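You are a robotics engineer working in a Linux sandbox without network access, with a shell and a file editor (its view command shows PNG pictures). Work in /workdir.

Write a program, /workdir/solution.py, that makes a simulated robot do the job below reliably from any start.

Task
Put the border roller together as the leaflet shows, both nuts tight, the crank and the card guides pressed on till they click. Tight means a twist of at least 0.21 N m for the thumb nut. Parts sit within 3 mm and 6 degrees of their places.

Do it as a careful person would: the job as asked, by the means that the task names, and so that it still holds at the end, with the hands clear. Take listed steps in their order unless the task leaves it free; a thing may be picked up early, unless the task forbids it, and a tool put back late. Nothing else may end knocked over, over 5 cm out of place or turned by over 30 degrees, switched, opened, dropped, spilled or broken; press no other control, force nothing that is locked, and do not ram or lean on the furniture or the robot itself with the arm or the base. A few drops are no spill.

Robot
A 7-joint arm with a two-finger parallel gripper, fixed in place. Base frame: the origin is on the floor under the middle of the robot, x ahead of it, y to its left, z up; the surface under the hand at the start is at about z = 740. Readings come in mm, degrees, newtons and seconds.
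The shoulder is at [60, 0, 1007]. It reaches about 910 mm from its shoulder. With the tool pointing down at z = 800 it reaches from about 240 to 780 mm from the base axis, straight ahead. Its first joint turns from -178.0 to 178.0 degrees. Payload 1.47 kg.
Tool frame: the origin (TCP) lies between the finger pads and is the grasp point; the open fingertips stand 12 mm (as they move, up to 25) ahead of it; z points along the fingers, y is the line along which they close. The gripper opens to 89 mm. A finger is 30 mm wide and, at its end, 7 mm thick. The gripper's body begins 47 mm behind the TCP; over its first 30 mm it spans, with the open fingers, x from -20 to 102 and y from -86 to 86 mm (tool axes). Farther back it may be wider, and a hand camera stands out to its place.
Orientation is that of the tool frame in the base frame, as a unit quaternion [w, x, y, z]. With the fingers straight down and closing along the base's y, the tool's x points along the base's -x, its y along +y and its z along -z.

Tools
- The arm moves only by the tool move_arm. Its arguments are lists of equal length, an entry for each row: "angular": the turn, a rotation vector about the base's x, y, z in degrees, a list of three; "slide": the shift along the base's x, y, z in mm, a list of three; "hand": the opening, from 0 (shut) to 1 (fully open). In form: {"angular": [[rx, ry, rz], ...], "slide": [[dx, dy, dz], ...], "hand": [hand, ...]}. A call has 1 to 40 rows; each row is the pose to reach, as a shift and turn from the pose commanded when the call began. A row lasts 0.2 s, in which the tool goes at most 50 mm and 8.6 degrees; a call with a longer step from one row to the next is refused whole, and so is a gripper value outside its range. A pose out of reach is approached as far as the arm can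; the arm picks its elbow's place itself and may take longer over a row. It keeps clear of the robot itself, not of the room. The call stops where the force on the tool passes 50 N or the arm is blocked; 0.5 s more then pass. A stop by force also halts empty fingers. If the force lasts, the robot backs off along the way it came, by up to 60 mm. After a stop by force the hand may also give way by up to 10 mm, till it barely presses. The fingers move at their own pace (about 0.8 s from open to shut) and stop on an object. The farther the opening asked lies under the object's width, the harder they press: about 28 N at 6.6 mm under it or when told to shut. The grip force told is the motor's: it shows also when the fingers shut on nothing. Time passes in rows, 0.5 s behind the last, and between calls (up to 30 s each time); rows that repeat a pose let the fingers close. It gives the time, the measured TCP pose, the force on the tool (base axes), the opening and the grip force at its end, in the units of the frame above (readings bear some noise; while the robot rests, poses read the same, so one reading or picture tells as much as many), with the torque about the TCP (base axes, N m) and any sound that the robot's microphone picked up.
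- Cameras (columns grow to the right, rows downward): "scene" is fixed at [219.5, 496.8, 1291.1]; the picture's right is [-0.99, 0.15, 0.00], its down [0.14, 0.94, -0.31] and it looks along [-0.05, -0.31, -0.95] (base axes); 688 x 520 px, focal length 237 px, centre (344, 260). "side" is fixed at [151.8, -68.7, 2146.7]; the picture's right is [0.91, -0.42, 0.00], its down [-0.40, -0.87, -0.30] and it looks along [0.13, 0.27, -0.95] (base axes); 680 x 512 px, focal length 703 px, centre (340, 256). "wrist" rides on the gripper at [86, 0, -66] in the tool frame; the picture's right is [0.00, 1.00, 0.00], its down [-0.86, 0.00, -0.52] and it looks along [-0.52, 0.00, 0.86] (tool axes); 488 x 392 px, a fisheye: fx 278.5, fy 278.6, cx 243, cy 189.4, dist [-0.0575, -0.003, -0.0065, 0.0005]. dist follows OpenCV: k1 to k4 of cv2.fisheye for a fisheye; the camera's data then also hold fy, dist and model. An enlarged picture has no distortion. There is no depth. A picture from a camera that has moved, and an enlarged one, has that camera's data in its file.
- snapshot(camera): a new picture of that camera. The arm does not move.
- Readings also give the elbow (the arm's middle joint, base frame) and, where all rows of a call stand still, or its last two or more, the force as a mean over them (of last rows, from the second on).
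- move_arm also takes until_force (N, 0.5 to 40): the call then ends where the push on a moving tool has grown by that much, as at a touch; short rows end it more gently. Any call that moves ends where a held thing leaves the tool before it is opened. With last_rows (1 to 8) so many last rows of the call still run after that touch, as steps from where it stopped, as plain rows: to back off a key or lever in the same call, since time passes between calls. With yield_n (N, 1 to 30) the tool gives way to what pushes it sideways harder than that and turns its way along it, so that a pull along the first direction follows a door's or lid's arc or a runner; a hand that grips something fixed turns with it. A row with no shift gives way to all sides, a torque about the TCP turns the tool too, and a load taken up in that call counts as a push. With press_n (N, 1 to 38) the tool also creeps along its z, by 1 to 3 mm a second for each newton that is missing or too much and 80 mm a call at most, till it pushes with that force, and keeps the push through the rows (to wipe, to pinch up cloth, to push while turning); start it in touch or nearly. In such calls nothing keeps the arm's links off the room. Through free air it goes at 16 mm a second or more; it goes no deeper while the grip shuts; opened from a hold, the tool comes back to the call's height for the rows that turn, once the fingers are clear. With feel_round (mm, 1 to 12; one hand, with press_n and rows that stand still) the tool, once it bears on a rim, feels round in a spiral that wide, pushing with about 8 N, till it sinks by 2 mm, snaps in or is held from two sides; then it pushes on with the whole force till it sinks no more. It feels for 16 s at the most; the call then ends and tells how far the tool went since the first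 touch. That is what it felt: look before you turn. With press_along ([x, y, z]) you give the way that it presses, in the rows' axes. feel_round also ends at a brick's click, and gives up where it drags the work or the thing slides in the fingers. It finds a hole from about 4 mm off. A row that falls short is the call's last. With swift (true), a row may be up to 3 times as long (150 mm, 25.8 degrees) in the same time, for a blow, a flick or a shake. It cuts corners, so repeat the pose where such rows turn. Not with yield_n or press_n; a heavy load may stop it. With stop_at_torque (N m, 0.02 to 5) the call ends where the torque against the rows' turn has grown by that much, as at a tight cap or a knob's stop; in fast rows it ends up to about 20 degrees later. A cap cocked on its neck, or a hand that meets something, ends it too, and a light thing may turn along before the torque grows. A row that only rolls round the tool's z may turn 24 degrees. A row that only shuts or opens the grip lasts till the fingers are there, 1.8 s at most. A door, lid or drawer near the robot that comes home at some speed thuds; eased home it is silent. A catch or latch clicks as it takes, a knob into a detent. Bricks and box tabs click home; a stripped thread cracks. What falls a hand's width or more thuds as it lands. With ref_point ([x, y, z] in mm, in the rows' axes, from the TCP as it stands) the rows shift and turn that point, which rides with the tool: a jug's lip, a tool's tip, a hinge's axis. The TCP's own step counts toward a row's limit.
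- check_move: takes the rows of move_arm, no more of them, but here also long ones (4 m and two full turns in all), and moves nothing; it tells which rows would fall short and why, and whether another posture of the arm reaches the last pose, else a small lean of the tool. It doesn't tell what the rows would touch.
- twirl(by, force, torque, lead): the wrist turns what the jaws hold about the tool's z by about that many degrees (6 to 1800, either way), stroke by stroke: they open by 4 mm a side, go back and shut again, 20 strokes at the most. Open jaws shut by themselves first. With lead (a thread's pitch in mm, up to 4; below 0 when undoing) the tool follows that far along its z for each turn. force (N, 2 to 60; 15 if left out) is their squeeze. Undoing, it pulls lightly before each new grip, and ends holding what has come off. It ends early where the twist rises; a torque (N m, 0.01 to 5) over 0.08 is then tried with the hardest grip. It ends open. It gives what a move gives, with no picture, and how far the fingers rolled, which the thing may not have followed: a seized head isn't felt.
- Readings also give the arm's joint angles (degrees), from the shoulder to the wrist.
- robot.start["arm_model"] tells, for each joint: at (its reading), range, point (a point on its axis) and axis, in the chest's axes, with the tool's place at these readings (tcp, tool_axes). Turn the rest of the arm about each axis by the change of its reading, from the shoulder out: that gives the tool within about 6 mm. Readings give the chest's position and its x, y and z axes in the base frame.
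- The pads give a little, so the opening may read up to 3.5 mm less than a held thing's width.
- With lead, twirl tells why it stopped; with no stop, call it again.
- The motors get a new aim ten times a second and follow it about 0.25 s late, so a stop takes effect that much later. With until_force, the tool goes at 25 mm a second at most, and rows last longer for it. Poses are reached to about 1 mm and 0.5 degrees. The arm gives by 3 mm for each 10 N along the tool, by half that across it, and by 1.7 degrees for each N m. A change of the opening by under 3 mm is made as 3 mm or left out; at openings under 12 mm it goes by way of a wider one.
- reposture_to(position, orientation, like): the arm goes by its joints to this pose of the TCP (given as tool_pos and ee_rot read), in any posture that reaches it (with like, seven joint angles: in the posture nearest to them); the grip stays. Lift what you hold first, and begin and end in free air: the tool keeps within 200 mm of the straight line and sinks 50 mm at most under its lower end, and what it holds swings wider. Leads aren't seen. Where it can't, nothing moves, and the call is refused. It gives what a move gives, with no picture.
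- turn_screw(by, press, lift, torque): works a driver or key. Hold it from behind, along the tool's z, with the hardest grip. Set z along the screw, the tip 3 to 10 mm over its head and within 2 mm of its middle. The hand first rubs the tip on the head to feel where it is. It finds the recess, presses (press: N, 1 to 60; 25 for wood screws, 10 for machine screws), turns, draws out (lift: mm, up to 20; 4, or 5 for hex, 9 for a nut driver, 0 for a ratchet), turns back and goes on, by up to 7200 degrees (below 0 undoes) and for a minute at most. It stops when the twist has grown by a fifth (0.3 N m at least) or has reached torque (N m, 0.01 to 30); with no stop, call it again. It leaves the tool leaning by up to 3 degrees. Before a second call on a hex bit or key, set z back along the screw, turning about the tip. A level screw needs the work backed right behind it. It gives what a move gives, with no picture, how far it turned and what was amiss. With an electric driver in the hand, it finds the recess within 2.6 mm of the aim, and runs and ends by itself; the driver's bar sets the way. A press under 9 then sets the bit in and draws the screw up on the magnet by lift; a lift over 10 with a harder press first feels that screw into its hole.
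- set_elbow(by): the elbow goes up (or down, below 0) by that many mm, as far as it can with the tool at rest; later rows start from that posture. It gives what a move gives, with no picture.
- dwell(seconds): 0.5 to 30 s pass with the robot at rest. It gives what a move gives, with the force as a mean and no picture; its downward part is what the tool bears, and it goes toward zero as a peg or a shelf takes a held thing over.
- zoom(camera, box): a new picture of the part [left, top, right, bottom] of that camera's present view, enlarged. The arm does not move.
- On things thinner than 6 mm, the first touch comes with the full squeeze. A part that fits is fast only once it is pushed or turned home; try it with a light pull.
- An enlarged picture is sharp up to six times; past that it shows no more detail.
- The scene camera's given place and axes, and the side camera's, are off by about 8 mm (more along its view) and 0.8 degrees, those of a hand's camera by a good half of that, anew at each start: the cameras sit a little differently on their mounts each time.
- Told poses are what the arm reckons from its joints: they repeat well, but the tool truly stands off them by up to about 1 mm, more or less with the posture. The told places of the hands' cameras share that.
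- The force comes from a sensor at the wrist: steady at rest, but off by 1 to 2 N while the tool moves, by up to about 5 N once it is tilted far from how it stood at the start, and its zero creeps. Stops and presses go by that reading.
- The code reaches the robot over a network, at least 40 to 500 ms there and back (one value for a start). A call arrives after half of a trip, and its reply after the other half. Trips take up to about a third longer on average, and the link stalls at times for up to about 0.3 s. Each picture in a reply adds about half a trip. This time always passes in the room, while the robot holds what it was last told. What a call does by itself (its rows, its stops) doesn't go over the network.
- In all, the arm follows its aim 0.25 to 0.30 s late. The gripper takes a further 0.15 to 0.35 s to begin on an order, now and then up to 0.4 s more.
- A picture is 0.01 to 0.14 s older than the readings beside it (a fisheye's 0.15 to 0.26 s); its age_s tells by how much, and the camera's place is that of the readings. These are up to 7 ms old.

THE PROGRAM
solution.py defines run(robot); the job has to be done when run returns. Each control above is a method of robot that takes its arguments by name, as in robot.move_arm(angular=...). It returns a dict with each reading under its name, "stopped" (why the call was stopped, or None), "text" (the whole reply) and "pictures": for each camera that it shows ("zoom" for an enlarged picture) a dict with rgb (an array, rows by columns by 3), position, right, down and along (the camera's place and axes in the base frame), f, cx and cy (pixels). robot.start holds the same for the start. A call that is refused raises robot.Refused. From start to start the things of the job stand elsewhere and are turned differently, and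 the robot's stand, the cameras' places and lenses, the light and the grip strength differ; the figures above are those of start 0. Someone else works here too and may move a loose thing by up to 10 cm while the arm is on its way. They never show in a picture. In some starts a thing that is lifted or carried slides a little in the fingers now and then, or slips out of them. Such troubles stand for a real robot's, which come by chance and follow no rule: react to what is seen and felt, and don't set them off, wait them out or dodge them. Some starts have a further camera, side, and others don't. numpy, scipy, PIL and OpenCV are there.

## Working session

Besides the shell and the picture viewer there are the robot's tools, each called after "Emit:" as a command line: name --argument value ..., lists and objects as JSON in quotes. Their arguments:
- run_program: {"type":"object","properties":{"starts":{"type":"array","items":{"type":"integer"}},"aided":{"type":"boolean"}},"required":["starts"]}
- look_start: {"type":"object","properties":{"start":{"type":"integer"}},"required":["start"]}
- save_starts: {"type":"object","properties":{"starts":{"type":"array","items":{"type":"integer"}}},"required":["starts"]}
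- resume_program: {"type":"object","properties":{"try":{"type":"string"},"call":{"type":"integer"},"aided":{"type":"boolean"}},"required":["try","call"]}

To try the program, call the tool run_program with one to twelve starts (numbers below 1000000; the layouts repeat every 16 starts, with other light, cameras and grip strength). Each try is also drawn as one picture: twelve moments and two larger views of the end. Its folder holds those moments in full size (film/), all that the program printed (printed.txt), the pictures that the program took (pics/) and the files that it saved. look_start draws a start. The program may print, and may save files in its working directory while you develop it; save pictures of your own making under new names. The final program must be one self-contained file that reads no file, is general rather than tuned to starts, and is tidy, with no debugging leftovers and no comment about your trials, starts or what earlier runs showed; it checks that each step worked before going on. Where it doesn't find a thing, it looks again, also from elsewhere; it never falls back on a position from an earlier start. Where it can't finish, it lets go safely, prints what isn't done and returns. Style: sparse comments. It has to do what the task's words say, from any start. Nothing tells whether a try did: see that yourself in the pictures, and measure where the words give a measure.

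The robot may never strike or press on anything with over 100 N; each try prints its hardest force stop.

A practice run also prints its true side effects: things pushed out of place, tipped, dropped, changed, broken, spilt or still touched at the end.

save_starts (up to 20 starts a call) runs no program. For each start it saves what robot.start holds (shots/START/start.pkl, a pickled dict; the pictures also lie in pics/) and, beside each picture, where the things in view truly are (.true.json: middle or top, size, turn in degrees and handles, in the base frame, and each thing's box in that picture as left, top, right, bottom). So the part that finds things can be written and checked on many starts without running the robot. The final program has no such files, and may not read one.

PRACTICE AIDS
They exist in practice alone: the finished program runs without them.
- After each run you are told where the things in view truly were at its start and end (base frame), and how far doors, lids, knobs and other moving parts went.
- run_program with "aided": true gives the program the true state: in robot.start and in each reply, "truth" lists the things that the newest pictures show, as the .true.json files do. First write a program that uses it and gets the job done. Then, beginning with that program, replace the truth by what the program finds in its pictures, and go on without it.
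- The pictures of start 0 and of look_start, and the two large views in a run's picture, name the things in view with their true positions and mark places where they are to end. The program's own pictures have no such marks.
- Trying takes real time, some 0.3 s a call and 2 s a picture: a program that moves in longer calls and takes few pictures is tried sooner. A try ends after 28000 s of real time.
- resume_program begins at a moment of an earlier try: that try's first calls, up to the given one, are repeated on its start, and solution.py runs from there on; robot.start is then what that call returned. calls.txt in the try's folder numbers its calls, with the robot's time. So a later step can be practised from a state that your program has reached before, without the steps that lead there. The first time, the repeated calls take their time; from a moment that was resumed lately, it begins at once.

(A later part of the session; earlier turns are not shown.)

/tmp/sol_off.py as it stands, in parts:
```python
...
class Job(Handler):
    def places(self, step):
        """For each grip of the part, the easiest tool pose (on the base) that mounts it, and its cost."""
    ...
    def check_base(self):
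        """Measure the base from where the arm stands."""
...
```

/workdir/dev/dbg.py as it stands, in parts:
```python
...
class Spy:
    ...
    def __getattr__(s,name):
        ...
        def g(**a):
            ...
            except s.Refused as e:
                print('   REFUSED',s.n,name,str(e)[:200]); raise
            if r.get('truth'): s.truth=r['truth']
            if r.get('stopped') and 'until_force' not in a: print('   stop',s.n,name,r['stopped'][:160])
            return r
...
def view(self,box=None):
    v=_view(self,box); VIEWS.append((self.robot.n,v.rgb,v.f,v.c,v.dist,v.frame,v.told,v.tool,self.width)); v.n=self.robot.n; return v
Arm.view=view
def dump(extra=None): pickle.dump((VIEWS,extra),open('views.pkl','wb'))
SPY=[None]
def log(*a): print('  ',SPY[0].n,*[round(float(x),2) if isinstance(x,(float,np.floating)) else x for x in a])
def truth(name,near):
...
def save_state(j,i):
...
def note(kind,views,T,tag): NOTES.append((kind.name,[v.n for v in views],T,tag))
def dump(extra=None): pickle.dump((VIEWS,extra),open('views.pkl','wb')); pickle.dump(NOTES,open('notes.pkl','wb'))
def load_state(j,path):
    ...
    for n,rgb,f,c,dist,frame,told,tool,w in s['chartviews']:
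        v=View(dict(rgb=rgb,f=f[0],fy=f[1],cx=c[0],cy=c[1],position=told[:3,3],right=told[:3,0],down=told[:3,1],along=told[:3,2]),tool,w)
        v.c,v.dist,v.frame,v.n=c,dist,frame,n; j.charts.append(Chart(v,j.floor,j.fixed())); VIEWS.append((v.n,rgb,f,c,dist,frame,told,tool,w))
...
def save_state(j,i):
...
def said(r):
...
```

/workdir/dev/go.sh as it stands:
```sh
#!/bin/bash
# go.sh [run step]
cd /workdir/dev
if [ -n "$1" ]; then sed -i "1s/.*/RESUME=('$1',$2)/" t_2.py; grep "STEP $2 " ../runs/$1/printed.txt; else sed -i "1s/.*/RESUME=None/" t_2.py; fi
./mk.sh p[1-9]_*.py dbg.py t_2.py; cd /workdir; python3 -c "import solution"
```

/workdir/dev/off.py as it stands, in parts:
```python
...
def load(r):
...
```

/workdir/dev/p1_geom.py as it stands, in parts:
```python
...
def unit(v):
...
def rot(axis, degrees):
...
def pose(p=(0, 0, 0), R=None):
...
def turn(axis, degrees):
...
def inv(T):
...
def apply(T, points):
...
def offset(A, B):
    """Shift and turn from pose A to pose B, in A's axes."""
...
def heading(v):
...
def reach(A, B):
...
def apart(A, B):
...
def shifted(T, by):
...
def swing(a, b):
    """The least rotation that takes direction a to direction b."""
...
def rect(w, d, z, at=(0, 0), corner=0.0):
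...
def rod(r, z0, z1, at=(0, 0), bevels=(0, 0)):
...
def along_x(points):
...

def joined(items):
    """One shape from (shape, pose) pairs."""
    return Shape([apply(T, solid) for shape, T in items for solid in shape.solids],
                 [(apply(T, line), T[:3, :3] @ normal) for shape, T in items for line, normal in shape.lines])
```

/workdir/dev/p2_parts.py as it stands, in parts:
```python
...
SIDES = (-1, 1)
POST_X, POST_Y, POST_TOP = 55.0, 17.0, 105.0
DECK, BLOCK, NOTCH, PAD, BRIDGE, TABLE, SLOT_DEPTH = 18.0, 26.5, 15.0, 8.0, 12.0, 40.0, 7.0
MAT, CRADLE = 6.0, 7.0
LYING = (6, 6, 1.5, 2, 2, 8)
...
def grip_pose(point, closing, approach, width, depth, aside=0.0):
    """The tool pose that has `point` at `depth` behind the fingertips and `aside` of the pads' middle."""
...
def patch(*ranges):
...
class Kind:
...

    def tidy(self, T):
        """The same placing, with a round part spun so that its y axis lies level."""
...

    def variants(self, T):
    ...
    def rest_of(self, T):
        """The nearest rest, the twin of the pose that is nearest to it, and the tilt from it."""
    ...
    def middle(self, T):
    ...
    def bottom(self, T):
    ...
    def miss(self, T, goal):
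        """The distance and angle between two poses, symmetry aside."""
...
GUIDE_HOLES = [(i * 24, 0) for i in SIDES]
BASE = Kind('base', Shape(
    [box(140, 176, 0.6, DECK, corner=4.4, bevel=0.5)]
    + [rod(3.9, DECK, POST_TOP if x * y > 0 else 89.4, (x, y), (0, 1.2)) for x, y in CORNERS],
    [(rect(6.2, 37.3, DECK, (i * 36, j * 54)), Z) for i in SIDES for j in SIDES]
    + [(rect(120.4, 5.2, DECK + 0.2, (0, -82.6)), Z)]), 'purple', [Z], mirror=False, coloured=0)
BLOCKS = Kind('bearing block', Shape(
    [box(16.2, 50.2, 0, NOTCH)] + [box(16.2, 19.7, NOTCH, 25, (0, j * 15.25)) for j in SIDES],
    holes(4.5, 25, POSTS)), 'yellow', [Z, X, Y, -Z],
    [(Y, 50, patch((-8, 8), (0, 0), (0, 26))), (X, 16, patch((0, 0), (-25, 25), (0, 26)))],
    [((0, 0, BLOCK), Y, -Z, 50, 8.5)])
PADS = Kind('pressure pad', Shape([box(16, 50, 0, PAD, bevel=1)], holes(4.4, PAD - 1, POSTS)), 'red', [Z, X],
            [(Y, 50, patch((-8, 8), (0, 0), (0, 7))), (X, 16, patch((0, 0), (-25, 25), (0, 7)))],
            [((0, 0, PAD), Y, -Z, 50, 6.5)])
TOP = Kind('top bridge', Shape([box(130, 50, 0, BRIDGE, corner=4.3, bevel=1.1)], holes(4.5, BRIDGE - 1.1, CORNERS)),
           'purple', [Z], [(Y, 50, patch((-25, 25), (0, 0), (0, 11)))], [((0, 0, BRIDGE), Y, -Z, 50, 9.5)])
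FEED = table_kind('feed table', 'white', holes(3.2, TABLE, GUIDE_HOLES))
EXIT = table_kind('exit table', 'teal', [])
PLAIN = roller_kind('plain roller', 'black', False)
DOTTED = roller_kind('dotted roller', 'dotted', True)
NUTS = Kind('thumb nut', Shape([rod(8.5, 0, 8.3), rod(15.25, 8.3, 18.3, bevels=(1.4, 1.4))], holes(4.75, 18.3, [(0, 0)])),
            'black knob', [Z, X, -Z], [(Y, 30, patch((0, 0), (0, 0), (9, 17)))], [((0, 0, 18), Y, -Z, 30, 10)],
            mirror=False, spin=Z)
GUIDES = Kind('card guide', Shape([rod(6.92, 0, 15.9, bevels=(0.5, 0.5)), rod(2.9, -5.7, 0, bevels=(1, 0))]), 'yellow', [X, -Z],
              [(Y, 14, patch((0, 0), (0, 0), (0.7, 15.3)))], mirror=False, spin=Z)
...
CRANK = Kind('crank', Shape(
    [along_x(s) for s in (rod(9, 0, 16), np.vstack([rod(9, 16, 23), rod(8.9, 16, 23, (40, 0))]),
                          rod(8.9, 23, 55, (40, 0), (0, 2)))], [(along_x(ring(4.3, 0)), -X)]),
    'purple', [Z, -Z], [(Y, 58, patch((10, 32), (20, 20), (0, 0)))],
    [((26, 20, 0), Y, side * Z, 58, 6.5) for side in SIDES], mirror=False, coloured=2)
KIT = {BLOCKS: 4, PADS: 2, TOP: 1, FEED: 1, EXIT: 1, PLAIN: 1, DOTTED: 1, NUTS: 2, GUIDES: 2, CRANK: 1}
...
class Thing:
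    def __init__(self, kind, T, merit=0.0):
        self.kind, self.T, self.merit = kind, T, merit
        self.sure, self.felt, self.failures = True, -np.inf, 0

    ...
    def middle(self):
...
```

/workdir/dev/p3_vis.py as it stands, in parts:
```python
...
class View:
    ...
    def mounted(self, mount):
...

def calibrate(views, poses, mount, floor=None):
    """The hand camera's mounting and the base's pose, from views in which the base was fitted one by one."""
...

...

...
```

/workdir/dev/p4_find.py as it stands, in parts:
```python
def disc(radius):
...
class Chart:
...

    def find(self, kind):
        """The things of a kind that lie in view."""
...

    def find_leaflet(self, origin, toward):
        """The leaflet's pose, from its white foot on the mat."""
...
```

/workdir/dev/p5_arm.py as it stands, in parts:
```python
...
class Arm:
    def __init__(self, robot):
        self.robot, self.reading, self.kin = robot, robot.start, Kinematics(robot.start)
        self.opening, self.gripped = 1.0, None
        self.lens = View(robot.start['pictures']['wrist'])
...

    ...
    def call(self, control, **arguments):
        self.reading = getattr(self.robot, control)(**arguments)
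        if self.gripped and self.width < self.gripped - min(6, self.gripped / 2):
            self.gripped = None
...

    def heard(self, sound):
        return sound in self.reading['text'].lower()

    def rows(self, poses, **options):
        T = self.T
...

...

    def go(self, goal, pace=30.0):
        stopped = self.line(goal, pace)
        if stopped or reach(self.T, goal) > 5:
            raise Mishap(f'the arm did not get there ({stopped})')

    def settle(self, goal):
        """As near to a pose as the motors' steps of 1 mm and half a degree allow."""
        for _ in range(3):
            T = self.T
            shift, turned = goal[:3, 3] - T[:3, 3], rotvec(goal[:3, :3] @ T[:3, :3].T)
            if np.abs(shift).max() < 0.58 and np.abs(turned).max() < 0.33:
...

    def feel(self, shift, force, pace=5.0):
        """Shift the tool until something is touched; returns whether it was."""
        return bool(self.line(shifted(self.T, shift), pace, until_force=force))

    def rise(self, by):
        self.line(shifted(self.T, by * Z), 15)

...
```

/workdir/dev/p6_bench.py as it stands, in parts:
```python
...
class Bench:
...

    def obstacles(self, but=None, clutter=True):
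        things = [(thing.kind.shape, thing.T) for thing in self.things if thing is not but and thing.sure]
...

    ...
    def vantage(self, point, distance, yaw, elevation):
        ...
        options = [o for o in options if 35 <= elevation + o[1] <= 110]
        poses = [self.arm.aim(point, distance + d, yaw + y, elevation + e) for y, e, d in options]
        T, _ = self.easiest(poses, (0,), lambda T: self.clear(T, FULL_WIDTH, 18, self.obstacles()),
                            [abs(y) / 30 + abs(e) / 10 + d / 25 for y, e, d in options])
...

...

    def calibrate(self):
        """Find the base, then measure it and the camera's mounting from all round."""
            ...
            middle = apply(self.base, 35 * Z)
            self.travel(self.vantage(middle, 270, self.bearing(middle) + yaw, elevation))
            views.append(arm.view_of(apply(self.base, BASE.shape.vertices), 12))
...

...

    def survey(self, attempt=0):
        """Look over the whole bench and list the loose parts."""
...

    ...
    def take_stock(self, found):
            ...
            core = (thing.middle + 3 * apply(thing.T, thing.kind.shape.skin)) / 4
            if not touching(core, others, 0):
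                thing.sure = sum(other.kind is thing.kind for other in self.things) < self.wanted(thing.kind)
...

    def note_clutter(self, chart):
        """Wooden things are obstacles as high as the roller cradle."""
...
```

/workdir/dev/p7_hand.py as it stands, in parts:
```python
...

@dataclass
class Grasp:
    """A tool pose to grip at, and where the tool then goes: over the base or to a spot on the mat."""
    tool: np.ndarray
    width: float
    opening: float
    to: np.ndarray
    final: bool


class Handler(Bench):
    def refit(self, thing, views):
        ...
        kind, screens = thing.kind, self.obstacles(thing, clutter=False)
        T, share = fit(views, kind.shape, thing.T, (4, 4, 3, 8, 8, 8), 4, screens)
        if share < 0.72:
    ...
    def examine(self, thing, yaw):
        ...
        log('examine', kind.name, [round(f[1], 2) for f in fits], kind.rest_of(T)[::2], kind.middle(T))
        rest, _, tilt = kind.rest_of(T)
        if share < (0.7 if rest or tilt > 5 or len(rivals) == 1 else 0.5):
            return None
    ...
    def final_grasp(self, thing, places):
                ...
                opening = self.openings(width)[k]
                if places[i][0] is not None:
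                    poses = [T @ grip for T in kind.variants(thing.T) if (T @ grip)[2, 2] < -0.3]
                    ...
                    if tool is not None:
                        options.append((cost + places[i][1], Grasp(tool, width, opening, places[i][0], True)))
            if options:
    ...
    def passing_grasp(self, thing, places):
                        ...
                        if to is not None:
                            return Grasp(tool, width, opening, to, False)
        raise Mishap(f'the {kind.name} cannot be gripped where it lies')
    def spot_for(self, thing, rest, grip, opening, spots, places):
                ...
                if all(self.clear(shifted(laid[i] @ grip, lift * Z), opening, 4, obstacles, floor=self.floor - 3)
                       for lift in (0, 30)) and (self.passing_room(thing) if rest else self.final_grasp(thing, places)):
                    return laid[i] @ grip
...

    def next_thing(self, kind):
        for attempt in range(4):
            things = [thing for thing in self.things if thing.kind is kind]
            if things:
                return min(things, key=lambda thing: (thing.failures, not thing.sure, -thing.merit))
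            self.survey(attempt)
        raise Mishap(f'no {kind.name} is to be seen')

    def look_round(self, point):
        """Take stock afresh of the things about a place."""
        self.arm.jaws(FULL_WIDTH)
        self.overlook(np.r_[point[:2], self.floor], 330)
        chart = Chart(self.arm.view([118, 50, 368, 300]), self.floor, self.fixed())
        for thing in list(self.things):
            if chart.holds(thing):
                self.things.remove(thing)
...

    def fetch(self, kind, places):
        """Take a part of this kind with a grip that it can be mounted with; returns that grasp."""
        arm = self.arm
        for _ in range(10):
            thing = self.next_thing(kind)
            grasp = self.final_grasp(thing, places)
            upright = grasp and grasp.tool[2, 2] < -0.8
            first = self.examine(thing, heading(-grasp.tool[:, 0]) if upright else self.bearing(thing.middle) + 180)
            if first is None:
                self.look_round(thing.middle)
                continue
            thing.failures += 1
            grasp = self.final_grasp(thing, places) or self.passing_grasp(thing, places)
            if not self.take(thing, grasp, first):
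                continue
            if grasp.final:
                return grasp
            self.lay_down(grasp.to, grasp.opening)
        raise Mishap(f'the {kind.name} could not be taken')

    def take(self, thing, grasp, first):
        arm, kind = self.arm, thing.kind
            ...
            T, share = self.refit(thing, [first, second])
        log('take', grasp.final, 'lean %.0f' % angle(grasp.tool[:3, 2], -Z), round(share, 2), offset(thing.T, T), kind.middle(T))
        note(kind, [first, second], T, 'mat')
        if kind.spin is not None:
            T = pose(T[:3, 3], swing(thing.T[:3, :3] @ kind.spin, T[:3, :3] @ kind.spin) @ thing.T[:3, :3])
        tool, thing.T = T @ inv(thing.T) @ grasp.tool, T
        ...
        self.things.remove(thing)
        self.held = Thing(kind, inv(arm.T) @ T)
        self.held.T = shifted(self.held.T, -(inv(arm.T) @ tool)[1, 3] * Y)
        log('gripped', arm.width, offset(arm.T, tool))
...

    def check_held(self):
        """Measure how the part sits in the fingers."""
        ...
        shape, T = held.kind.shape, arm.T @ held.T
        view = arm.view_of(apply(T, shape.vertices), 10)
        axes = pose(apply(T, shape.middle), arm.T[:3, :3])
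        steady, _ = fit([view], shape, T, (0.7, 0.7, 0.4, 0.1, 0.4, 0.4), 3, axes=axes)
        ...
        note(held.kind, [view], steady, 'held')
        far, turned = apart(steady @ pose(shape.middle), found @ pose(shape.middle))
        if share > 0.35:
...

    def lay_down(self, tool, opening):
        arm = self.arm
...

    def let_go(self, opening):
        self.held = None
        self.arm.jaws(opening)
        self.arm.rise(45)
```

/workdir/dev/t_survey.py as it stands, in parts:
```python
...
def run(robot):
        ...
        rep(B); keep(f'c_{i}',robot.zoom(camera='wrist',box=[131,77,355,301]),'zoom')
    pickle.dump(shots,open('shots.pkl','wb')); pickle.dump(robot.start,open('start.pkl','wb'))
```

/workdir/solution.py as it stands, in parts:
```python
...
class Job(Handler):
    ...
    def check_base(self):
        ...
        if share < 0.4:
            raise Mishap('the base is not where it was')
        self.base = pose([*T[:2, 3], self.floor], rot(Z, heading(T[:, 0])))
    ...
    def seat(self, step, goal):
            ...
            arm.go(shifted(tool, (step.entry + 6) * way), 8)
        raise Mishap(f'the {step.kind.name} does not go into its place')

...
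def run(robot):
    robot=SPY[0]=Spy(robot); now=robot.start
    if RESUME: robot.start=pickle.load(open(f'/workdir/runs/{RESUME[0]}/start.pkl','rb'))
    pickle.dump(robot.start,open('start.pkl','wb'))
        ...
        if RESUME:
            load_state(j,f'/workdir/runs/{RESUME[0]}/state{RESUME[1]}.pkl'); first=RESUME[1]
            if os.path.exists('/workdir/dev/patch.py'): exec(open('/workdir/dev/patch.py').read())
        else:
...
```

View /tmp/m.png

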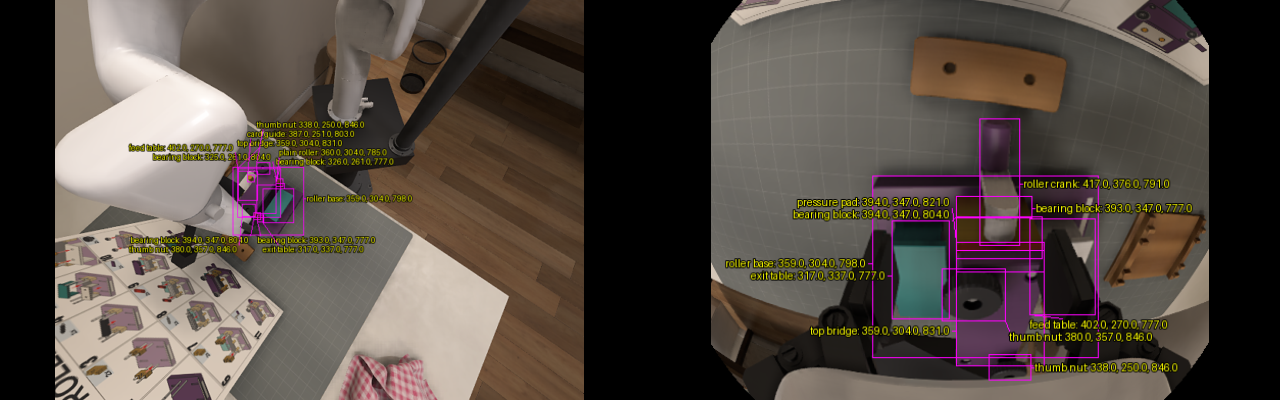

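```bash
cd /workdir/dev; cp p8_job.py old_p8.txt; cat > p8_job.py <<'E'
# ---------------------------------------------------------------- the job

TWIST, PITCH = 0.3, 1.25


@dataclass
class Step:
    """A part and its pose on the base.

    entry: how far short of that pose it first meets anything.
    proud: how far short of it the part stands before it is pressed or screwed home.
    """
    kind: Kind
    place: np.ndarray
    entry: float
    proud: float = 0.0

    @property
    def way(self):
        return X if self.kind is CRANK else Z

    def poses(self):
        """The poses, all as good as each other, that the fingers can bring the part to."""
        T = shifted(self.place, self.proud * self.way)
        return [T @ turn(X, 90 * side) for side in SIDES] if self.kind is CRANK else self.kind.variants(T)


def on_posts(kind, x, y, z, proud=0.0):
    return Step(kind, pose((x, y, z)), POST_TOP - z - proud, proud)


UPPER, LID, AXLE = DECK + BLOCK, DECK + 2 * BLOCK, NOTCH + 5.7
STEPS = [
    *(on_posts(BLOCKS, i * POST_X, 0, DECK) for i in SIDES),
    Step(PLAIN, pose((0, 0, DECK + AXLE)), 12),
    *(Step(kind, pose((0, j * 54, DECK - SLOT)), SLOT) for kind, j in ((FEED, -1), (EXIT, 1))),
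    *(Step(GUIDES, pose((x, -54, DECK - SLOT + TABLE)), 3, 2.7) for x, _ in GUIDE_HOLES),
    *(on_posts(BLOCKS, i * POST_X, 0, UPPER) for i in SIDES),
    Step(DOTTED, pose((0, 0, UPPER + AXLE)), 12),
    *(on_posts(PADS, i * POST_X, 0, LID) for i in SIDES),
    on_posts(TOP, 0, 0, LID + PAD),
    *(on_posts(NUTS, i * POST_X, i * POST_Y, LID + PAD + BRIDGE, 8) for i in SIDES),
    Step(CRANK, pose((65, 0, UPPER + AXLE), rot(X, -90)), 16)]


class Job(Handler):
    def way(self, step):
        return self.base[:3, :3] @ step.way

    def place_for(self, step, grip, width):
        """The easiest tool pose that mounts the part with this grip, and its cost."""
        obstacles = self.obstacles()
        poses = [self.base @ T @ grip for T in step.poses() if (T @ grip)[2, 2] < 0]
        return self.easiest(poses, (0, 15, step.entry + 8, step.entry + 30),
                            lambda T: self.clear(T, width + 7, 0.3, obstacles))

    def play(self, kind):
        """How a mounted part stands off its place, in the base's axes."""
        place = next(T for mounted, T in self.mounted if mounted is kind)
        T = self.base @ place
        view = self.arm.view_of(apply(T, rect(86, 44, TABLE) if kind is FEED else along_x(rod(13, 40, 81))), 5)
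        screens = [screen for screen in self.fixed() + self.in_hand() if screen[0] is not kind.shape]
        found, share = fit([view], kind.shape, T, (1.5, 1.5, 0.2, 0.1, 0.1, 0.7), 2.5, screens)
        log('play', round(share, 2), offset(T, found))
        note(kind, [view], found, 'play')
        return inv(self.base) @ found @ inv(place) if share > 0.4 else np.eye(4)

    def line_up(self, step, goal, aside):
        """Hold the part just short of its goal on the base; returns the tool pose that takes it there."""
        arm, spin = self.arm, step.kind.spin
        for _ in range(3):
            self.check_held()
            if not self.check_base():
                raise Mishap('the base is not where it was')
            play = self.play(FEED) if step.kind is GUIDES else self.play(DOTTED) if step.kind is CRANK else np.eye(4)
            if spin is not None:
                R = (inv(self.base) @ arm.T @ self.held.T)[:3, :3]
                goal = pose(goal[:3, 3], swing(R @ spin, goal[:3, :3] @ spin) @ R)
            tool, way = self.base @ play @ goal @ inv(self.held.T), self.way(step)
            sight = (tool @ self.held.T)[:3, 3] - apply(tool, arm.mount[:3])
            tool = shifted(tool, aside * unit(sight - way * (sight @ way)))
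            hover = shifted(tool, (step.entry + 6) * way)
            far, turned = apart(arm.T, hover)
            if turned > 25 or not self.clear(tool, arm.width, 0, self.fixed()):
                raise Mishap(f'the {step.kind.name} sits badly in the fingers')
            arm.settle(hover)
            if far < 4 and turned < 3:
                break
        return tool

    def bring(self, step):
        """Carry the part to just short of its place; returns the pose on the base that it is to take."""
        arm, way = self.arm, self.way(step)
        tool, _ = self.place_for(step, inv(self.held.T), arm.width)
        if tool is None:
            raise Mishap(f'the {step.kind.name} sits badly in the fingers')
        hover = shifted(tool, (step.entry + 8) * way)
        above = max(0, self.floor + POST_TOP + 8 - self.held.kind.bottom(hover @ self.held.T))
        self.travel(shifted(hover, above * Z))
        if above > 1 and arm.feel(-above * Z, 6):
            raise Mishap('something is in the way')
        return inv(self.base) @ tool @ self.held.T

    def seat(self, step, goal):
        """Slide the part home, feeling for the way in where it catches."""
        arm = self.arm

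        def short():
            return (arm.T[:3, 3] - tool[:3, 3]) @ way

        for aside in (0, 1.2, -1.2, 2.4, -2.4):
            tool, way = self.line_up(step, goal, aside), self.way(step)
            log('hover', aside, offset(tool, shifted(arm.T, -short() * way)))
            arm.feel(-(short() + (1 if step.kind is GUIDES else 3)) * way, 12)
            log('seat', short(), arm.force, arm.sounds)
            if short() > 1.2 and step.kind is GUIDES:
                arm.feel(-3 * way, 8, 1.5)
                log('again', short(), arm.force)
            elif short() > 2:
                arm.rows([arm.T] * 3, press_n=10, feel_round=2.5, press_along=(-way).tolist())
                log('felt', short(), arm.force, said(arm.reading))
                if 2 < short() < step.entry - 2:
                    arm.feel(-(short() + 3) * way, 12)
                    log('on', short())
            if short() < (1.2 if step.kind is GUIDES else 2):
                if step.kind is CRANK and 'snap' not in arm.sounds:
                    arm.feel(-6 * way, 18, 1.5)
                if arm.force @ way > 4:
                    arm.rows([shifted(arm.T, min(0.25 * arm.force @ way, 3) * way)] * 2)
                return
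            arm.line(shifted(arm.T, (step.entry + 8 - short()) * way), 6)
        raise Mishap(f'the {step.kind.name} does not go into its place')

    def press(self, step):
        """Push a guide or the crank home with the shut fingers."""
        arm, way, T = self.arm, self.way(step), self.base @ step.place
        if step.kind is GUIDES:
            poses = [grip_pose(apply(T, 16 * Z), rot(Z, a) @ X, -Z, 0, 0) for a in range(0, 360, 15)]
        else:
            poses = [grip_pose(apply(T, 30 * X), side * way, -Z, 0, 5) for side in SIDES]
        obstacles, back = self.obstacles(), (step.entry + step.proud + 5) * way
        start, _ = self.easiest([shifted(P, back) for P in poses], (0, 60), lambda P: self.clear(P, 0, 4, obstacles))
        if start is None:
            raise Mishap(f'there is no room to press the {step.kind.name}')
        self.travel(shifted(start, 60 * Z), 0)
        arm.go(start)
        arm.settle(start)
        for force in (10, 18, 26):
            arm.feel(-((arm.T[:3, 3] - start[:3, 3] + back) @ way + 10) * way, force, 2.5)
            short = (arm.T[:3, 3] - start[:3, 3] + back) @ way
            log('press', short, arm.sounds)
            if 'snap' in arm.sounds or short < -3:
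                break
        arm.line(shifted(arm.T, 10 * way), 5)
        arm.rise(50)
        if 'snap' not in arm.sounds and not -1.5 < short < 1:
            raise Mishap(f'the {step.kind.name} did not click')

    def tighten(self, step):
        """Spin a nut down its post until the twist rises."""
        arm = self.arm
        grip, width = NUTS.grips[0]
        if self.held is None:
            tool, _ = self.place_for(step, grip, width)
            if tool is None:
                raise Mishap('there is no room to turn the thumb nut')
            self.travel(shifted(tool, 30 * Z), width + 12)
            arm.settle(shifted(tool, 30 * Z))
            arm.feel(-33 * Z, 4)
        home = (self.base @ step.place @ grip)[2, 3]
        self.held = arm.gripped = stopped = None
        for _ in range(6):
            stopped = arm.call('twirl', by=1800, force=20, torque=TWIST, lead=PITCH)
            log('twirl', arm.T[2, 3] - home, said(arm.reading))
            if stopped or arm.T[2, 3] < home - 6:
                break
        short, arm.opening = arm.T[2, 3] - home, arm.width / FULL_WIDTH
        self.let_go(width + 14)
        if 'torque asked' not in (stopped or '') or short > 4.5:
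            raise Mishap('the thumb nut is not tight')

    def seen_at(self, step, view, lift):
        """The part's pose and the share of its edges found, sought at a distance short of its place."""
        kind, T = step.kind, self.base @ shifted(step.place, lift * step.way)
        starts = [T @ turn(X, a) for a in range(-90, 91, 15)] if kind is CRANK else [T]
        loose = (1.5, 1.5, 2.5, 3, 3, 3)
        return max((fit([view], kind.shape, P, loose, 3, self.fixed()) for P in starts), key=lambda f: f[1])

    def sits(self, step, near):
        """Whether the part is seen in its place, or ready to be pressed or screwed home."""
        kind, T = step.kind, self.base @ step.place
        for yaw in ([None] if near else []) + [140, 230, 40]:
            if yaw is not None:
                self.arm.jaws(FULL_WIDTH)
                self.travel(self.vantage(kind.middle(T), 200, self.bearing(T[:3, 3]) + yaw, 55))
            view = self.arm.view_of(apply(T, kind.shape.vertices), 12)
            slack = step.entry - 4 if kind is CRANK else step.proud
            found, share = max((self.seen_at(step, view, lift) for lift in np.arange(0, slack + 2, 4)),
                               key=lambda f: f[1])
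            off = apply(inv(self.base), found[:3, 3]) - step.place[:3, 3]
            off -= step.way * np.clip(off @ step.way, 0, slack)
            log('sits', yaw, share, off, kind.miss(found, T)[1])
            note(kind, [view], found, 'sits')
            if share > 0.6 and np.linalg.norm(off) < 2.5 and (kind is CRANK or kind.miss(found, T)[1] < 5 + slack):
                return True
        return False

    def mount(self, step):
        arm, kind = self.arm, step.kind
        self.fetch(kind, [self.place_for(step, *grip)[1] for grip in kind.grips])
        goal = self.bring(step)
        arm.sounds.clear()
        self.seat(step, goal)
        if kind is not NUTS:
            self.let_go(arm.width + 7)
            if 'snap' not in arm.sounds and not self.sits(step, near=True):
                raise Mishap(f'the {kind.name} is not in its place')

    def fasten(self, step):
        if step.kind is NUTS:
            self.tighten(step)
        elif step.kind in (GUIDES, CRANK) and 'snap' not in self.arm.sounds:
            self.press(step)

    def get_clear(self, step):
        """Draw back from whatever the hand was at, and see whether it still holds its part."""
        arm = self.arm
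        arm.gripped = None
        if self.held:
            width = arm.width
            arm.rows([arm.T] * 4)
            if min(width, arm.width) < self.held_width - min(6, self.held_width / 2):
                self.held = None
            elif step.kind is CRANK and reach(arm.T @ self.held.T, self.base @ step.place) < step.entry + 3:
                arm.feel((step.entry + 5) * self.way(step), 10)
        height = self.floor + POST_TOP + 70 - arm.T[2, 3]
        for _ in range(3):
            if height > 0 and arm.feel(height * Z, 15) and self.held:
                self.held = None
                arm.jaws(arm.width + 10)
            height = min(self.floor + POST_TOP + 68 - arm.T[2, 3], height)
        if self.held:
            arm.gripped = arm.width

    def recover(self, step):
        """Empty the hand and take stock; returns whether the step's part has come to its place anyhow."""
        arm = self.arm
        where = arm.T[:3, 3]
        self.get_clear(step)
        if not self.held:
            arm.jaws(FULL_WIDTH)
        self.refind_base()
        if self.held:
            self.put_aside()
            return False
        if np.linalg.norm((where - self.base[:3, 3])[:2]) < 150 and self.sits(step, near=False):
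            return True
        self.look_round(where)
        return False

    def do(self, step):
        """One step of the leaflet, taken up again after mishaps."""
        troubled = False
        self.arm.sounds.clear()
        for attempt in range(8):
            try:
                if not (troubled and self.recover(step)):
                    self.mount(step)
                self.fasten(step)
                self.mounted.append((step.kind, step.place))
                return
            except Mishap as mishap:
                log('MISHAP', mishap, traceback.format_exc().count('\n'), [f.name for f in traceback.extract_tb(mishap.__traceback__)][1:])
                troubled = mishap
        raise troubled

    def get_ready(self):
        for attempt in range(4):
            try:
                self.calibrate(attempt)
                return self.survey()
            except Mishap as mishap:
                log('MISHAP', mishap)
                if attempt == 3:
                    raise
                self.arm.rise(max(0, self.floor + 200 - self.arm.T[2, 3]))

    def withdraw(self):
        """Leave the hand empty and well over the bench."""
        arm = self.arm
        if self.held:
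            try:
                self.get_clear(STEPS[len(self.mounted)])
                if self.held:
                    self.put_aside()
            except Mishap:
                arm.gripped = None
                arm.feel(-250 * Z, 3)
                self.let_go(arm.width + 10)
        arm.rise(max(0, self.floor + 220 - arm.T[2, 3]))


def run(robot):
    job = Job(robot)
    try:
        job.get_ready()
        for step in STEPS:
            job.do(step)
        print('The border roller is assembled.')
    except (Mishap, robot.Refused) as trouble:
        print(f'Stopped: {trouble}. Not done:', ', '.join(step.kind.name for step in STEPS[len(job.mounted):]))
    job.withdraw()
E
python3 - <<'E'
def sub(f,pairs):
    s=open(f).read()
    for a,b in pairs:
        if isinstance(a,tuple):
            i=s.index(a[0]); j=s.index(a[1],i) if a[1] else len(s); s=s[:i]+b+s[j:]
        else:
            assert a in s,(f,a); s=s.replace(a,b)
    open(f,'w').write(s)
open('ed.py','w').write('''def sub(f,pairs):
    s=open(f).read()
    for a,b in pairs:
        if isinstance(a,tuple):
            i=s.index(a[0]); j=s.index(a[1],i) if a[1] else len(s); s=s[:i]+b+s[j:]
        else:
            assert a in s,(f,a); s=s.replace(a,b)
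    open(f,'w').write(s)
''')
sub('p1_geom.py',[(("\n\ndef joined(items):",None),"")])
sub('p2_parts.py',[("SLOT_DEPTH","SLOT"),("MAT, CRADLE = 6.0, 7.0","MAT, CRADLE = 6.0, 7.5"),
 ("""    def tidy(self, T):""","""    def lookalikes(self, T):
        \"\"\"Poses whose outline is easily taken for this one's.\"\"\"
        if self.spin is None or not self.spin[0]:
            return [T]
        return [self.tidy(T) @ pose(shift * X) @ turn(Z, yaw)
                for yaw in (0, 180)[:3 - len(self.twins)] for shift in (0, -7, 7)]

    def tidy(self, T):"""),
 ("self.sure, self.felt, self.failures = True, -np.inf, 0","self.sure, self.felt = True, -np.inf")])
sub('p3_vis.py',[("def calibrate(views","""def fit_part(views, kind, T, loose, span, screens=()):
    found, share = fit(views, kind.shape, T, loose, span, screens)
    others = [fit(views, kind.shape, P, loose, span, screens) for P in kind.lookalikes(found)[1:]]
    return max([(found, share)] + others, key=lambda f: f[1])


def calibrate(views""")])
sub('p4_find.py',[(("    def find(self, kind):","    def find_leaflet"),'''    def blobs(self, kind, mask):
        """Patches of colour, with their holes filled, that are of about this kind's size."""
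        sizes = np.sort(kind.coloured.high - kind.coloured.low)
        least, mask = 0.35 * sizes[0] * sizes[2], cv2.morphologyEx(mask, cv2.MORPH_CLOSE, disc(1))
        outlines = cv2.findContours(mask, cv2.RETR_EXTERNAL, cv2.CHAIN_APPROX_SIMPLE)[0]
        if kind is BASE:
            outlines = [cv2.convexHull(outline) for outline in outlines]
        for outline in outlines:
            if cv2.contourArea(outline) < 60 * least:
                cv2.drawContours(mask, [outline], 0, 1, -1)
        _, labels, stats, _ = cv2.connectedComponentsWithStats(cv2.morphologyEx(mask, cv2.MORPH_OPEN, disc(1)))
        return [labels == i for i in 1 + np.flatnonzero((stats[1:, 4] > least) & (stats[1:, 4] < 60 * least))]

    def find(self, kind):
        """The things of a kind that lie in view."""
        if not self.masks:
            return []
        blobs = [blob for colour in kind.colour.split() for blob in self.blobs(kind, self.masks[colour])]
        lifts, things = (0, CRADLE) if kind in (PLAIN, DOTTED) else (0,), []
        while blobs:
            blob, fits = blobs.pop(), []
            signed = np.where(blob, 1, np.where(self.seen, -1, -0.2)).astype(np.float32)
            for (score, T), lift in product(self.guesses(kind, signed, cv2.boundingRect(blob.astype(np.uint8))), lifts):
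                ray = kind.middle(T) - self.eye
                T, share = fit([self.view], kind.shape, shifted(T, ray * lift / ray[2]), LYING, 5, self.screens)
                fits.append((share * score * (0.9 if kind.rest_of(T)[0] else 1), share, T))
            merit, share, T = max(fits, key=lambda f: f[0], default=(0, 0, None))
            if merit > 0.2 and len(lifts) > 1:
                T, better = fit_part([self.view], kind, T, LYING, 4, self.screens)
                merit *= better / share
            if merit > 0.25:
                things.append(Thing(kind, T, merit))
                rest = blob & (cv2.dilate(self.shadow(kind.shape, T), disc(3)) == 0)
                if rest.sum() < 0.9 * blob.sum():
                    blobs += self.blobs(kind, rest.astype(np.uint8))
        return things

''')])
sub('p5_arm.py',[("self.opening, self.gripped = 1.0, None","self.opening, self.gripped, self.sounds = 1.0, None, []"),
 ("""        if self.gripped and self.width <""","""        self.sounds += str(self.reading.get('heard') or '').replace(',', ' ').split()
        if self.gripped and self.width <"""),
 (("    def heard(self, sound):","    def rows("),""),
 (("    def go(self, goal","    def settle"),'''    def go(self, goal, pace=30.0):
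        for _ in range(2):
            stopped = self.line(goal, pace)
            if stopped:
                raise Mishap(f'the arm was stopped ({stopped})')
            if reach(self.T, goal) < 5:
                return
        raise Mishap('the arm does not get there')

'''),
 ("""        return bool(self.line(shifted(self.T, shift), pace, until_force=force))""","""        return bool(self.line(shifted(self.T, shift), pace, until_force=force))"""),
 ("""        self.line(shifted(self.T, by * Z), 15)""","""        if by > 1:
            self.line(shifted(self.T, by * Z), 15)""")])
sub('p6_bench.py',[("        self.held = None\n","        self.held, self.held_width, self.held_rest, self.doubts = None, 0.0, 0, []\n"),
 ("    def obstacles(self","""    def in_hand(self):
        return [(self.held.kind.shape, self.arm.T @ self.held.T)] if self.held else []

    def obstacles(self"""),
 ("lambda T: self.clear(T, FULL_WIDTH, 18, self.obstacles()),","lambda T: self.clear(T, FULL_WIDTH, 18, obstacles, self.held),"),
 ("        poses = [self.arm.aim(point, distance + d","        obstacles = self.obstacles()\n        poses = [self.arm.aim(point, distance + d"),
 ("    def calibrate(self):","    def calibrate(self, attempt):"),
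 ("self.bearing(middle) + yaw, elevation))","self.bearing(middle) + yaw + 15 * attempt, elevation))"),
 ("    def survey(self",'''    def check_base(self, span=3.0):
        """Measure the base from where the arm stands; returns whether it is about where it was."""
        view = self.arm.view_of(apply(self.base, BASE.shape.vertices), 5)
        screens = [(kind.shape, self.base @ T) for kind, T in self.mounted] + self.in_hand()
        T, share = fit([view], BASE.shape, self.base, (span, span, 0.1, 0.03, 0.03, span / 3), span, screens)
        log('base', round(share, 2), offset(self.base, T))
        note(BASE, [view], T, 'base')
        if share > 0.45:
            self.base = pose([*T[:2, 3], self.floor], rot(Z, heading(T[:, 0])))
        return share > 0.45

    def refind_base(self):
        """Look down on the base, and for it if it was moved."""
        for aside in (0, 60, -60):
            self.travel(self.vantage(apply(self.base, 20 * Z), 370, self.bearing(self.base[:3, 3]) + 180 + aside, 85))
            if self.check_base(5):
                return
            was = self.base
            for base in Chart(self.arm.view(), self.floor, self.in_hand()).find(BASE):
                T = min((base.T @ turn(Z, yaw) for yaw in (0, 180)), key=lambda T: apart(T, was)[1])
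                self.base = pose([*T[:2, 3], self.floor], rot(Z, heading(T[:, 0])))
                if self.check_base(10) and self.check_base():
                    return
            self.base = was
        raise Mishap('the base is not to be seen')

    def survey(self'''),
 ("""            if not touching(core, others, 0):""","""            if not touching(core, others, 0) and self.within_reach(thing.middle):"""),
 ("    def note_clutter(self","""    def within_reach(self, point):
        return 170 < np.linalg.norm((point - self.arm.kin.shoulder)[:2]) < 950

    def note_clutter(self""")])
sub('p7_hand.py',[(("@dataclass\nclass Grasp","class Handler"),'''@dataclass
class Grasp:
    """A tool pose to grip at and, if the part is only to be laid down again, the one to let go at."""
    tool: np.ndarray
    width: float
    opening: float
    to: np.ndarray = None


'''),
 ("T, share = fit(views, kind.shape, thing.T, (4, 4, 3, 8, 8, 8), 4, screens)","T, share = fit_part(views, kind, thing.T, (4, 4, 3, 8, 8, 8), 4, screens)"),
 ("""        rest, _, tilt = kind.rest_of(T)
        if share < (0.7""","""        rest, T, tilt = kind.rest_of(T)
        if share < (0.7"""),
 ("""                if places[i][0] is not None:""","""                if np.isfinite(places[i]):"""),
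 ("options.append((cost + places[i][1], Grasp(tool, width, opening, places[i][0], True)))","options.append((cost + places[i], Grasp(tool, width, opening)))"),
 ("return Grasp(tool, width, opening, to, False)","return Grasp(tool, width, opening, to)"),
 ("and (self.passing_room(thing) if rest else self.final_grasp(thing, places)):","and (\n                        not places or (self.passing_room(thing) if rest else self.final_grasp(thing, places))):"),
 (("    def next_thing(self, kind):","    def look_round"),'''    def next_thing(self, kind):
        """The likeliest thing of a kind; the bench is looked over again while there is no likely one."""
        def worth(thing):
            doubts = sum(other is kind and np.linalg.norm(place - thing.middle) < 20 for other, place in self.doubts)
            return thing.merit - 0.12 * doubts

        for attempt, least in enumerate((0.42, 0.36, 0.3, 0.2, -np.inf)):
            best = max((thing for thing in self.things if thing.kind is kind), key=worth, default=None)
            if best and worth(best) > least:
                return best
            if attempt < 4:
                self.survey(attempt)
        raise Mishap(f'no {kind.name} is to be seen')

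'''),
 (("    def fetch(self, kind, places):","    def take(self"),'''    def fetch(self, kind, places):
        """Take a part of this kind with a grip that it can be mounted with."""
        for _ in range(12):
            thing = self.next_thing(kind)
            grasp = self.final_grasp(thing, places)
            upright = grasp and grasp.tool[2, 2] < -0.8
            first = self.examine(thing, heading(-grasp.tool[:, 0]) if upright else self.bearing(thing.middle) + 180)
            self.doubts.append((kind, thing.middle))
            if first is None:
                self.look_round(thing.middle)
                continue
            grasp = self.final_grasp(thing, places) or self.passing_grasp(thing, places)
            if self.take(thing, grasp, first):
                self.doubts.pop()
                if grasp.to is None:
                    return self.check_held(either_way=True)
                self.lay_down(grasp.to, grasp.opening)
        raise Mishap(f'the {kind.name} could not be taken')

'''),
 ("log('take', grasp.final,","log('take', grasp.to is None,"),
 ("""        if kind.spin is not None:
            T = pose(T[:3, 3], swing(""","""        if kind.miss(T, thing.T)[1] > 30:
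            thing.T = T
            arm.rise(40)
            return False
        if kind.spin is not None:
            T = pose(T[:3, 3], swing("""),
 ("        self.held = Thing(kind, inv(arm.T) @ T)\n","        self.held, self.held_width, self.held_rest = Thing(kind, inv(arm.T) @ T), arm.width, kind.rest_of(T)[0]\n"),
 ("    def check_held(self):","    def check_held(self, either_way=False):"),
 ("""        view = arm.view_of(apply(T, shape.vertices), 10)
        axes =""","""        if either_way and held.kind is not DOTTED:
            return
        view = arm.view_of(apply(T, shape.vertices), 20 if either_way else 10)
        if either_way:
            T, _ = fit_part([view], held.kind, T, (3, 3, 0.3, 0.3, 0.3, 0.3), 3)
        axes ="""),
 (("        far, turned = apart(steady @","    def lay_down"),'''        slid = np.linalg.norm(held.kind.middle(steady) - axes[:3, 3]) > 1.7 or apart(found, T)[1] > 3.5 or (
            np.linalg.norm(held.kind.middle(found) - axes[:3, 3]) > 3)
        if share > 0.35:
            held.T = inv(arm.T) @ (found if slid else steady)

'''),
 ("    def let_go(self, opening):",'''    def put_aside(self):
        """Lay what the hand holds on a bare place."""
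        kind, opening = self.held.kind, self.arm.width + 8
        thing = Thing(kind, self.arm.T @ self.held.T)
        spots = self.free_spots(kind.shape.radius + 10, None) or self.free_spots(kind.shape.radius, None)
        tool = self.spot_for(thing, self.held_rest, inv(self.held.T), opening, spots, None)
        if tool is None:
            raise Mishap(f'there is no room to put the {kind.name} down')
        self.lay_down(tool, opening)

    def let_go(self, opening):''')])
sub('dbg.py',[("def log(*a): print('  ',SPY[0].n,*[round(float(x),2) if isinstance(x,(float,np.floating)) else x for x in a])","LOG=open('log.txt','w',buffering=1)\ndef log(*a): print('  ',SPY[0].n,*[round(float(x),2) if isinstance(x,(float,np.floating)) else x for x in a],file=LOG)"),
 ("print('   REFUSED',s.n,name,str(e)[:200])","log('REFUSED',name,str(e)[:200])"),
 ("if r.get('stopped') and 'until_force' not in a: print('   stop',s.n,name,r['stopped'][:160])","if r.get('stopped') and 'as much as was asked' not in r['stopped'] and name!='twirl' and 'feel_round' not in a: log('STOP',name,r['stopped'][:160],r['tool_pos'],r['width'])\n            if r.get('heard') and r['heard']!='snap': log('HEARD',r['heard'])"),
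 ("VIEWS.append((self.robot.n,v.rgb,","VIEWS.append((self.robot.n,cv2.imencode('.png',v.rgb)[1],"),
 ("v=View(dict(rgb=rgb,f=f[0]","v=View(dict(rgb=rgb if rgb.ndim==3 else cv2.imdecode(rgb,1),f=f[0]")])
sub('off.py',[("        v=View(dict(rgb=rgb,f=f[0]","        v=View(dict(rgb=rgb if rgb.ndim==3 else cv2.imdecode(rgb,1),f=f[0]")])
E
cat > t_2.py <<'E'
RESUME=None
def run(robot):
    robot=SPY[0]=Spy(robot); now=robot.start
    if RESUME: robot.start=pickle.load(open(f'/workdir/runs/{RESUME[0]}/start.pkl','rb'))
    pickle.dump(robot.start,open('start.pkl','wb'))
    j=Job(robot); t=_t.process_time(); first=0; j.arm.reading=now
    try:
        if RESUME:
            load_state(j,f'/workdir/runs/{RESUME[0]}/state{RESUME[1]}.pkl'); first=RESUME[1]
            if os.path.exists('/workdir/dev/patch.py'): exec(open('/workdir/dev/patch.py').read())
        else:
            j.get_ready(); log('cal',j.arm.mount,j.base[:3,3],heading(j.base[:,0]),_t.process_time()-t)
            log(' | '.join(k.name[:5]+':'+''.join(' %.2f/%d'%(th.merit,k.rest_of(th.T)[0]) for th in j.things if th.kind is k) for k in KIT))
        for i,step in list(enumerate(STEPS))[first:]:
            print('STEP',i,step.kind.name,robot.n,'%.0f'%(_t.process_time()-t),file=LOG); save_state(j,i)
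            j.do(step)
        print('DONE')
    except Exception as e: traceback.print_exc(file=LOG); print('FAILED',len(j.mounted),repr(e)[:100])
    try: j.withdraw()
    except Exception: traceback.print_exc(file=LOG)
    dump((j.base,j.leaflet,j.floor,robot.start.get('truth')))
E
sed -i 's/printed.txt/log.txt/' go.sh; ./go.sh; rm -f ../log.txt; python3 /tmp/e2.py 010_start0 35 37 40 43 45 48; df -h /workdir | tail -n 1
```

```text
35 [('beari', 0.5), ('beari', 0.63), ('beari', 0.69), ('press', 0.81), ('top b', 0.54), ('feed ', 0.7), ('exit ', 0.98), ('plain', 0.37), ('thumb', 0.26), ('thumb', 0.32), ('card ', 0.4), ('card ', 0.33), ('card ', 0.32), ('card ', 0.33), ('card ', 0.39), ('card ', 0.31), ('card ', 0.29), ('card ', 0.41), ('card ', 0.66)]
37 [('beari', 0.69), ('top b', 0.7), ('card ', 0.37), ('card ', 0.36), ('card ', 0.37)]
40 [('beari', 0.7), ('feed ', 0.37), ('card ', 0.31), ('card ', 0.26), ('card ', 0.27), ('card ', 0.82)]
43 [('dotte', 0.37), ('crank', 0.61)]
45 [('press', 0.8), ('plain', 0.65), ('plain', 0.33), ('dotte', 0.37), ('thumb', 0.74), ('thumb', 0.64), ('thumb', 0.27), ('crank', 0.73)]
48 [('press', 0.82), ('feed ', 0.44), ('card ', 0.81), ('card ', 0.41)]
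/dev/vda        252G  2.2G   79G   3% /
```

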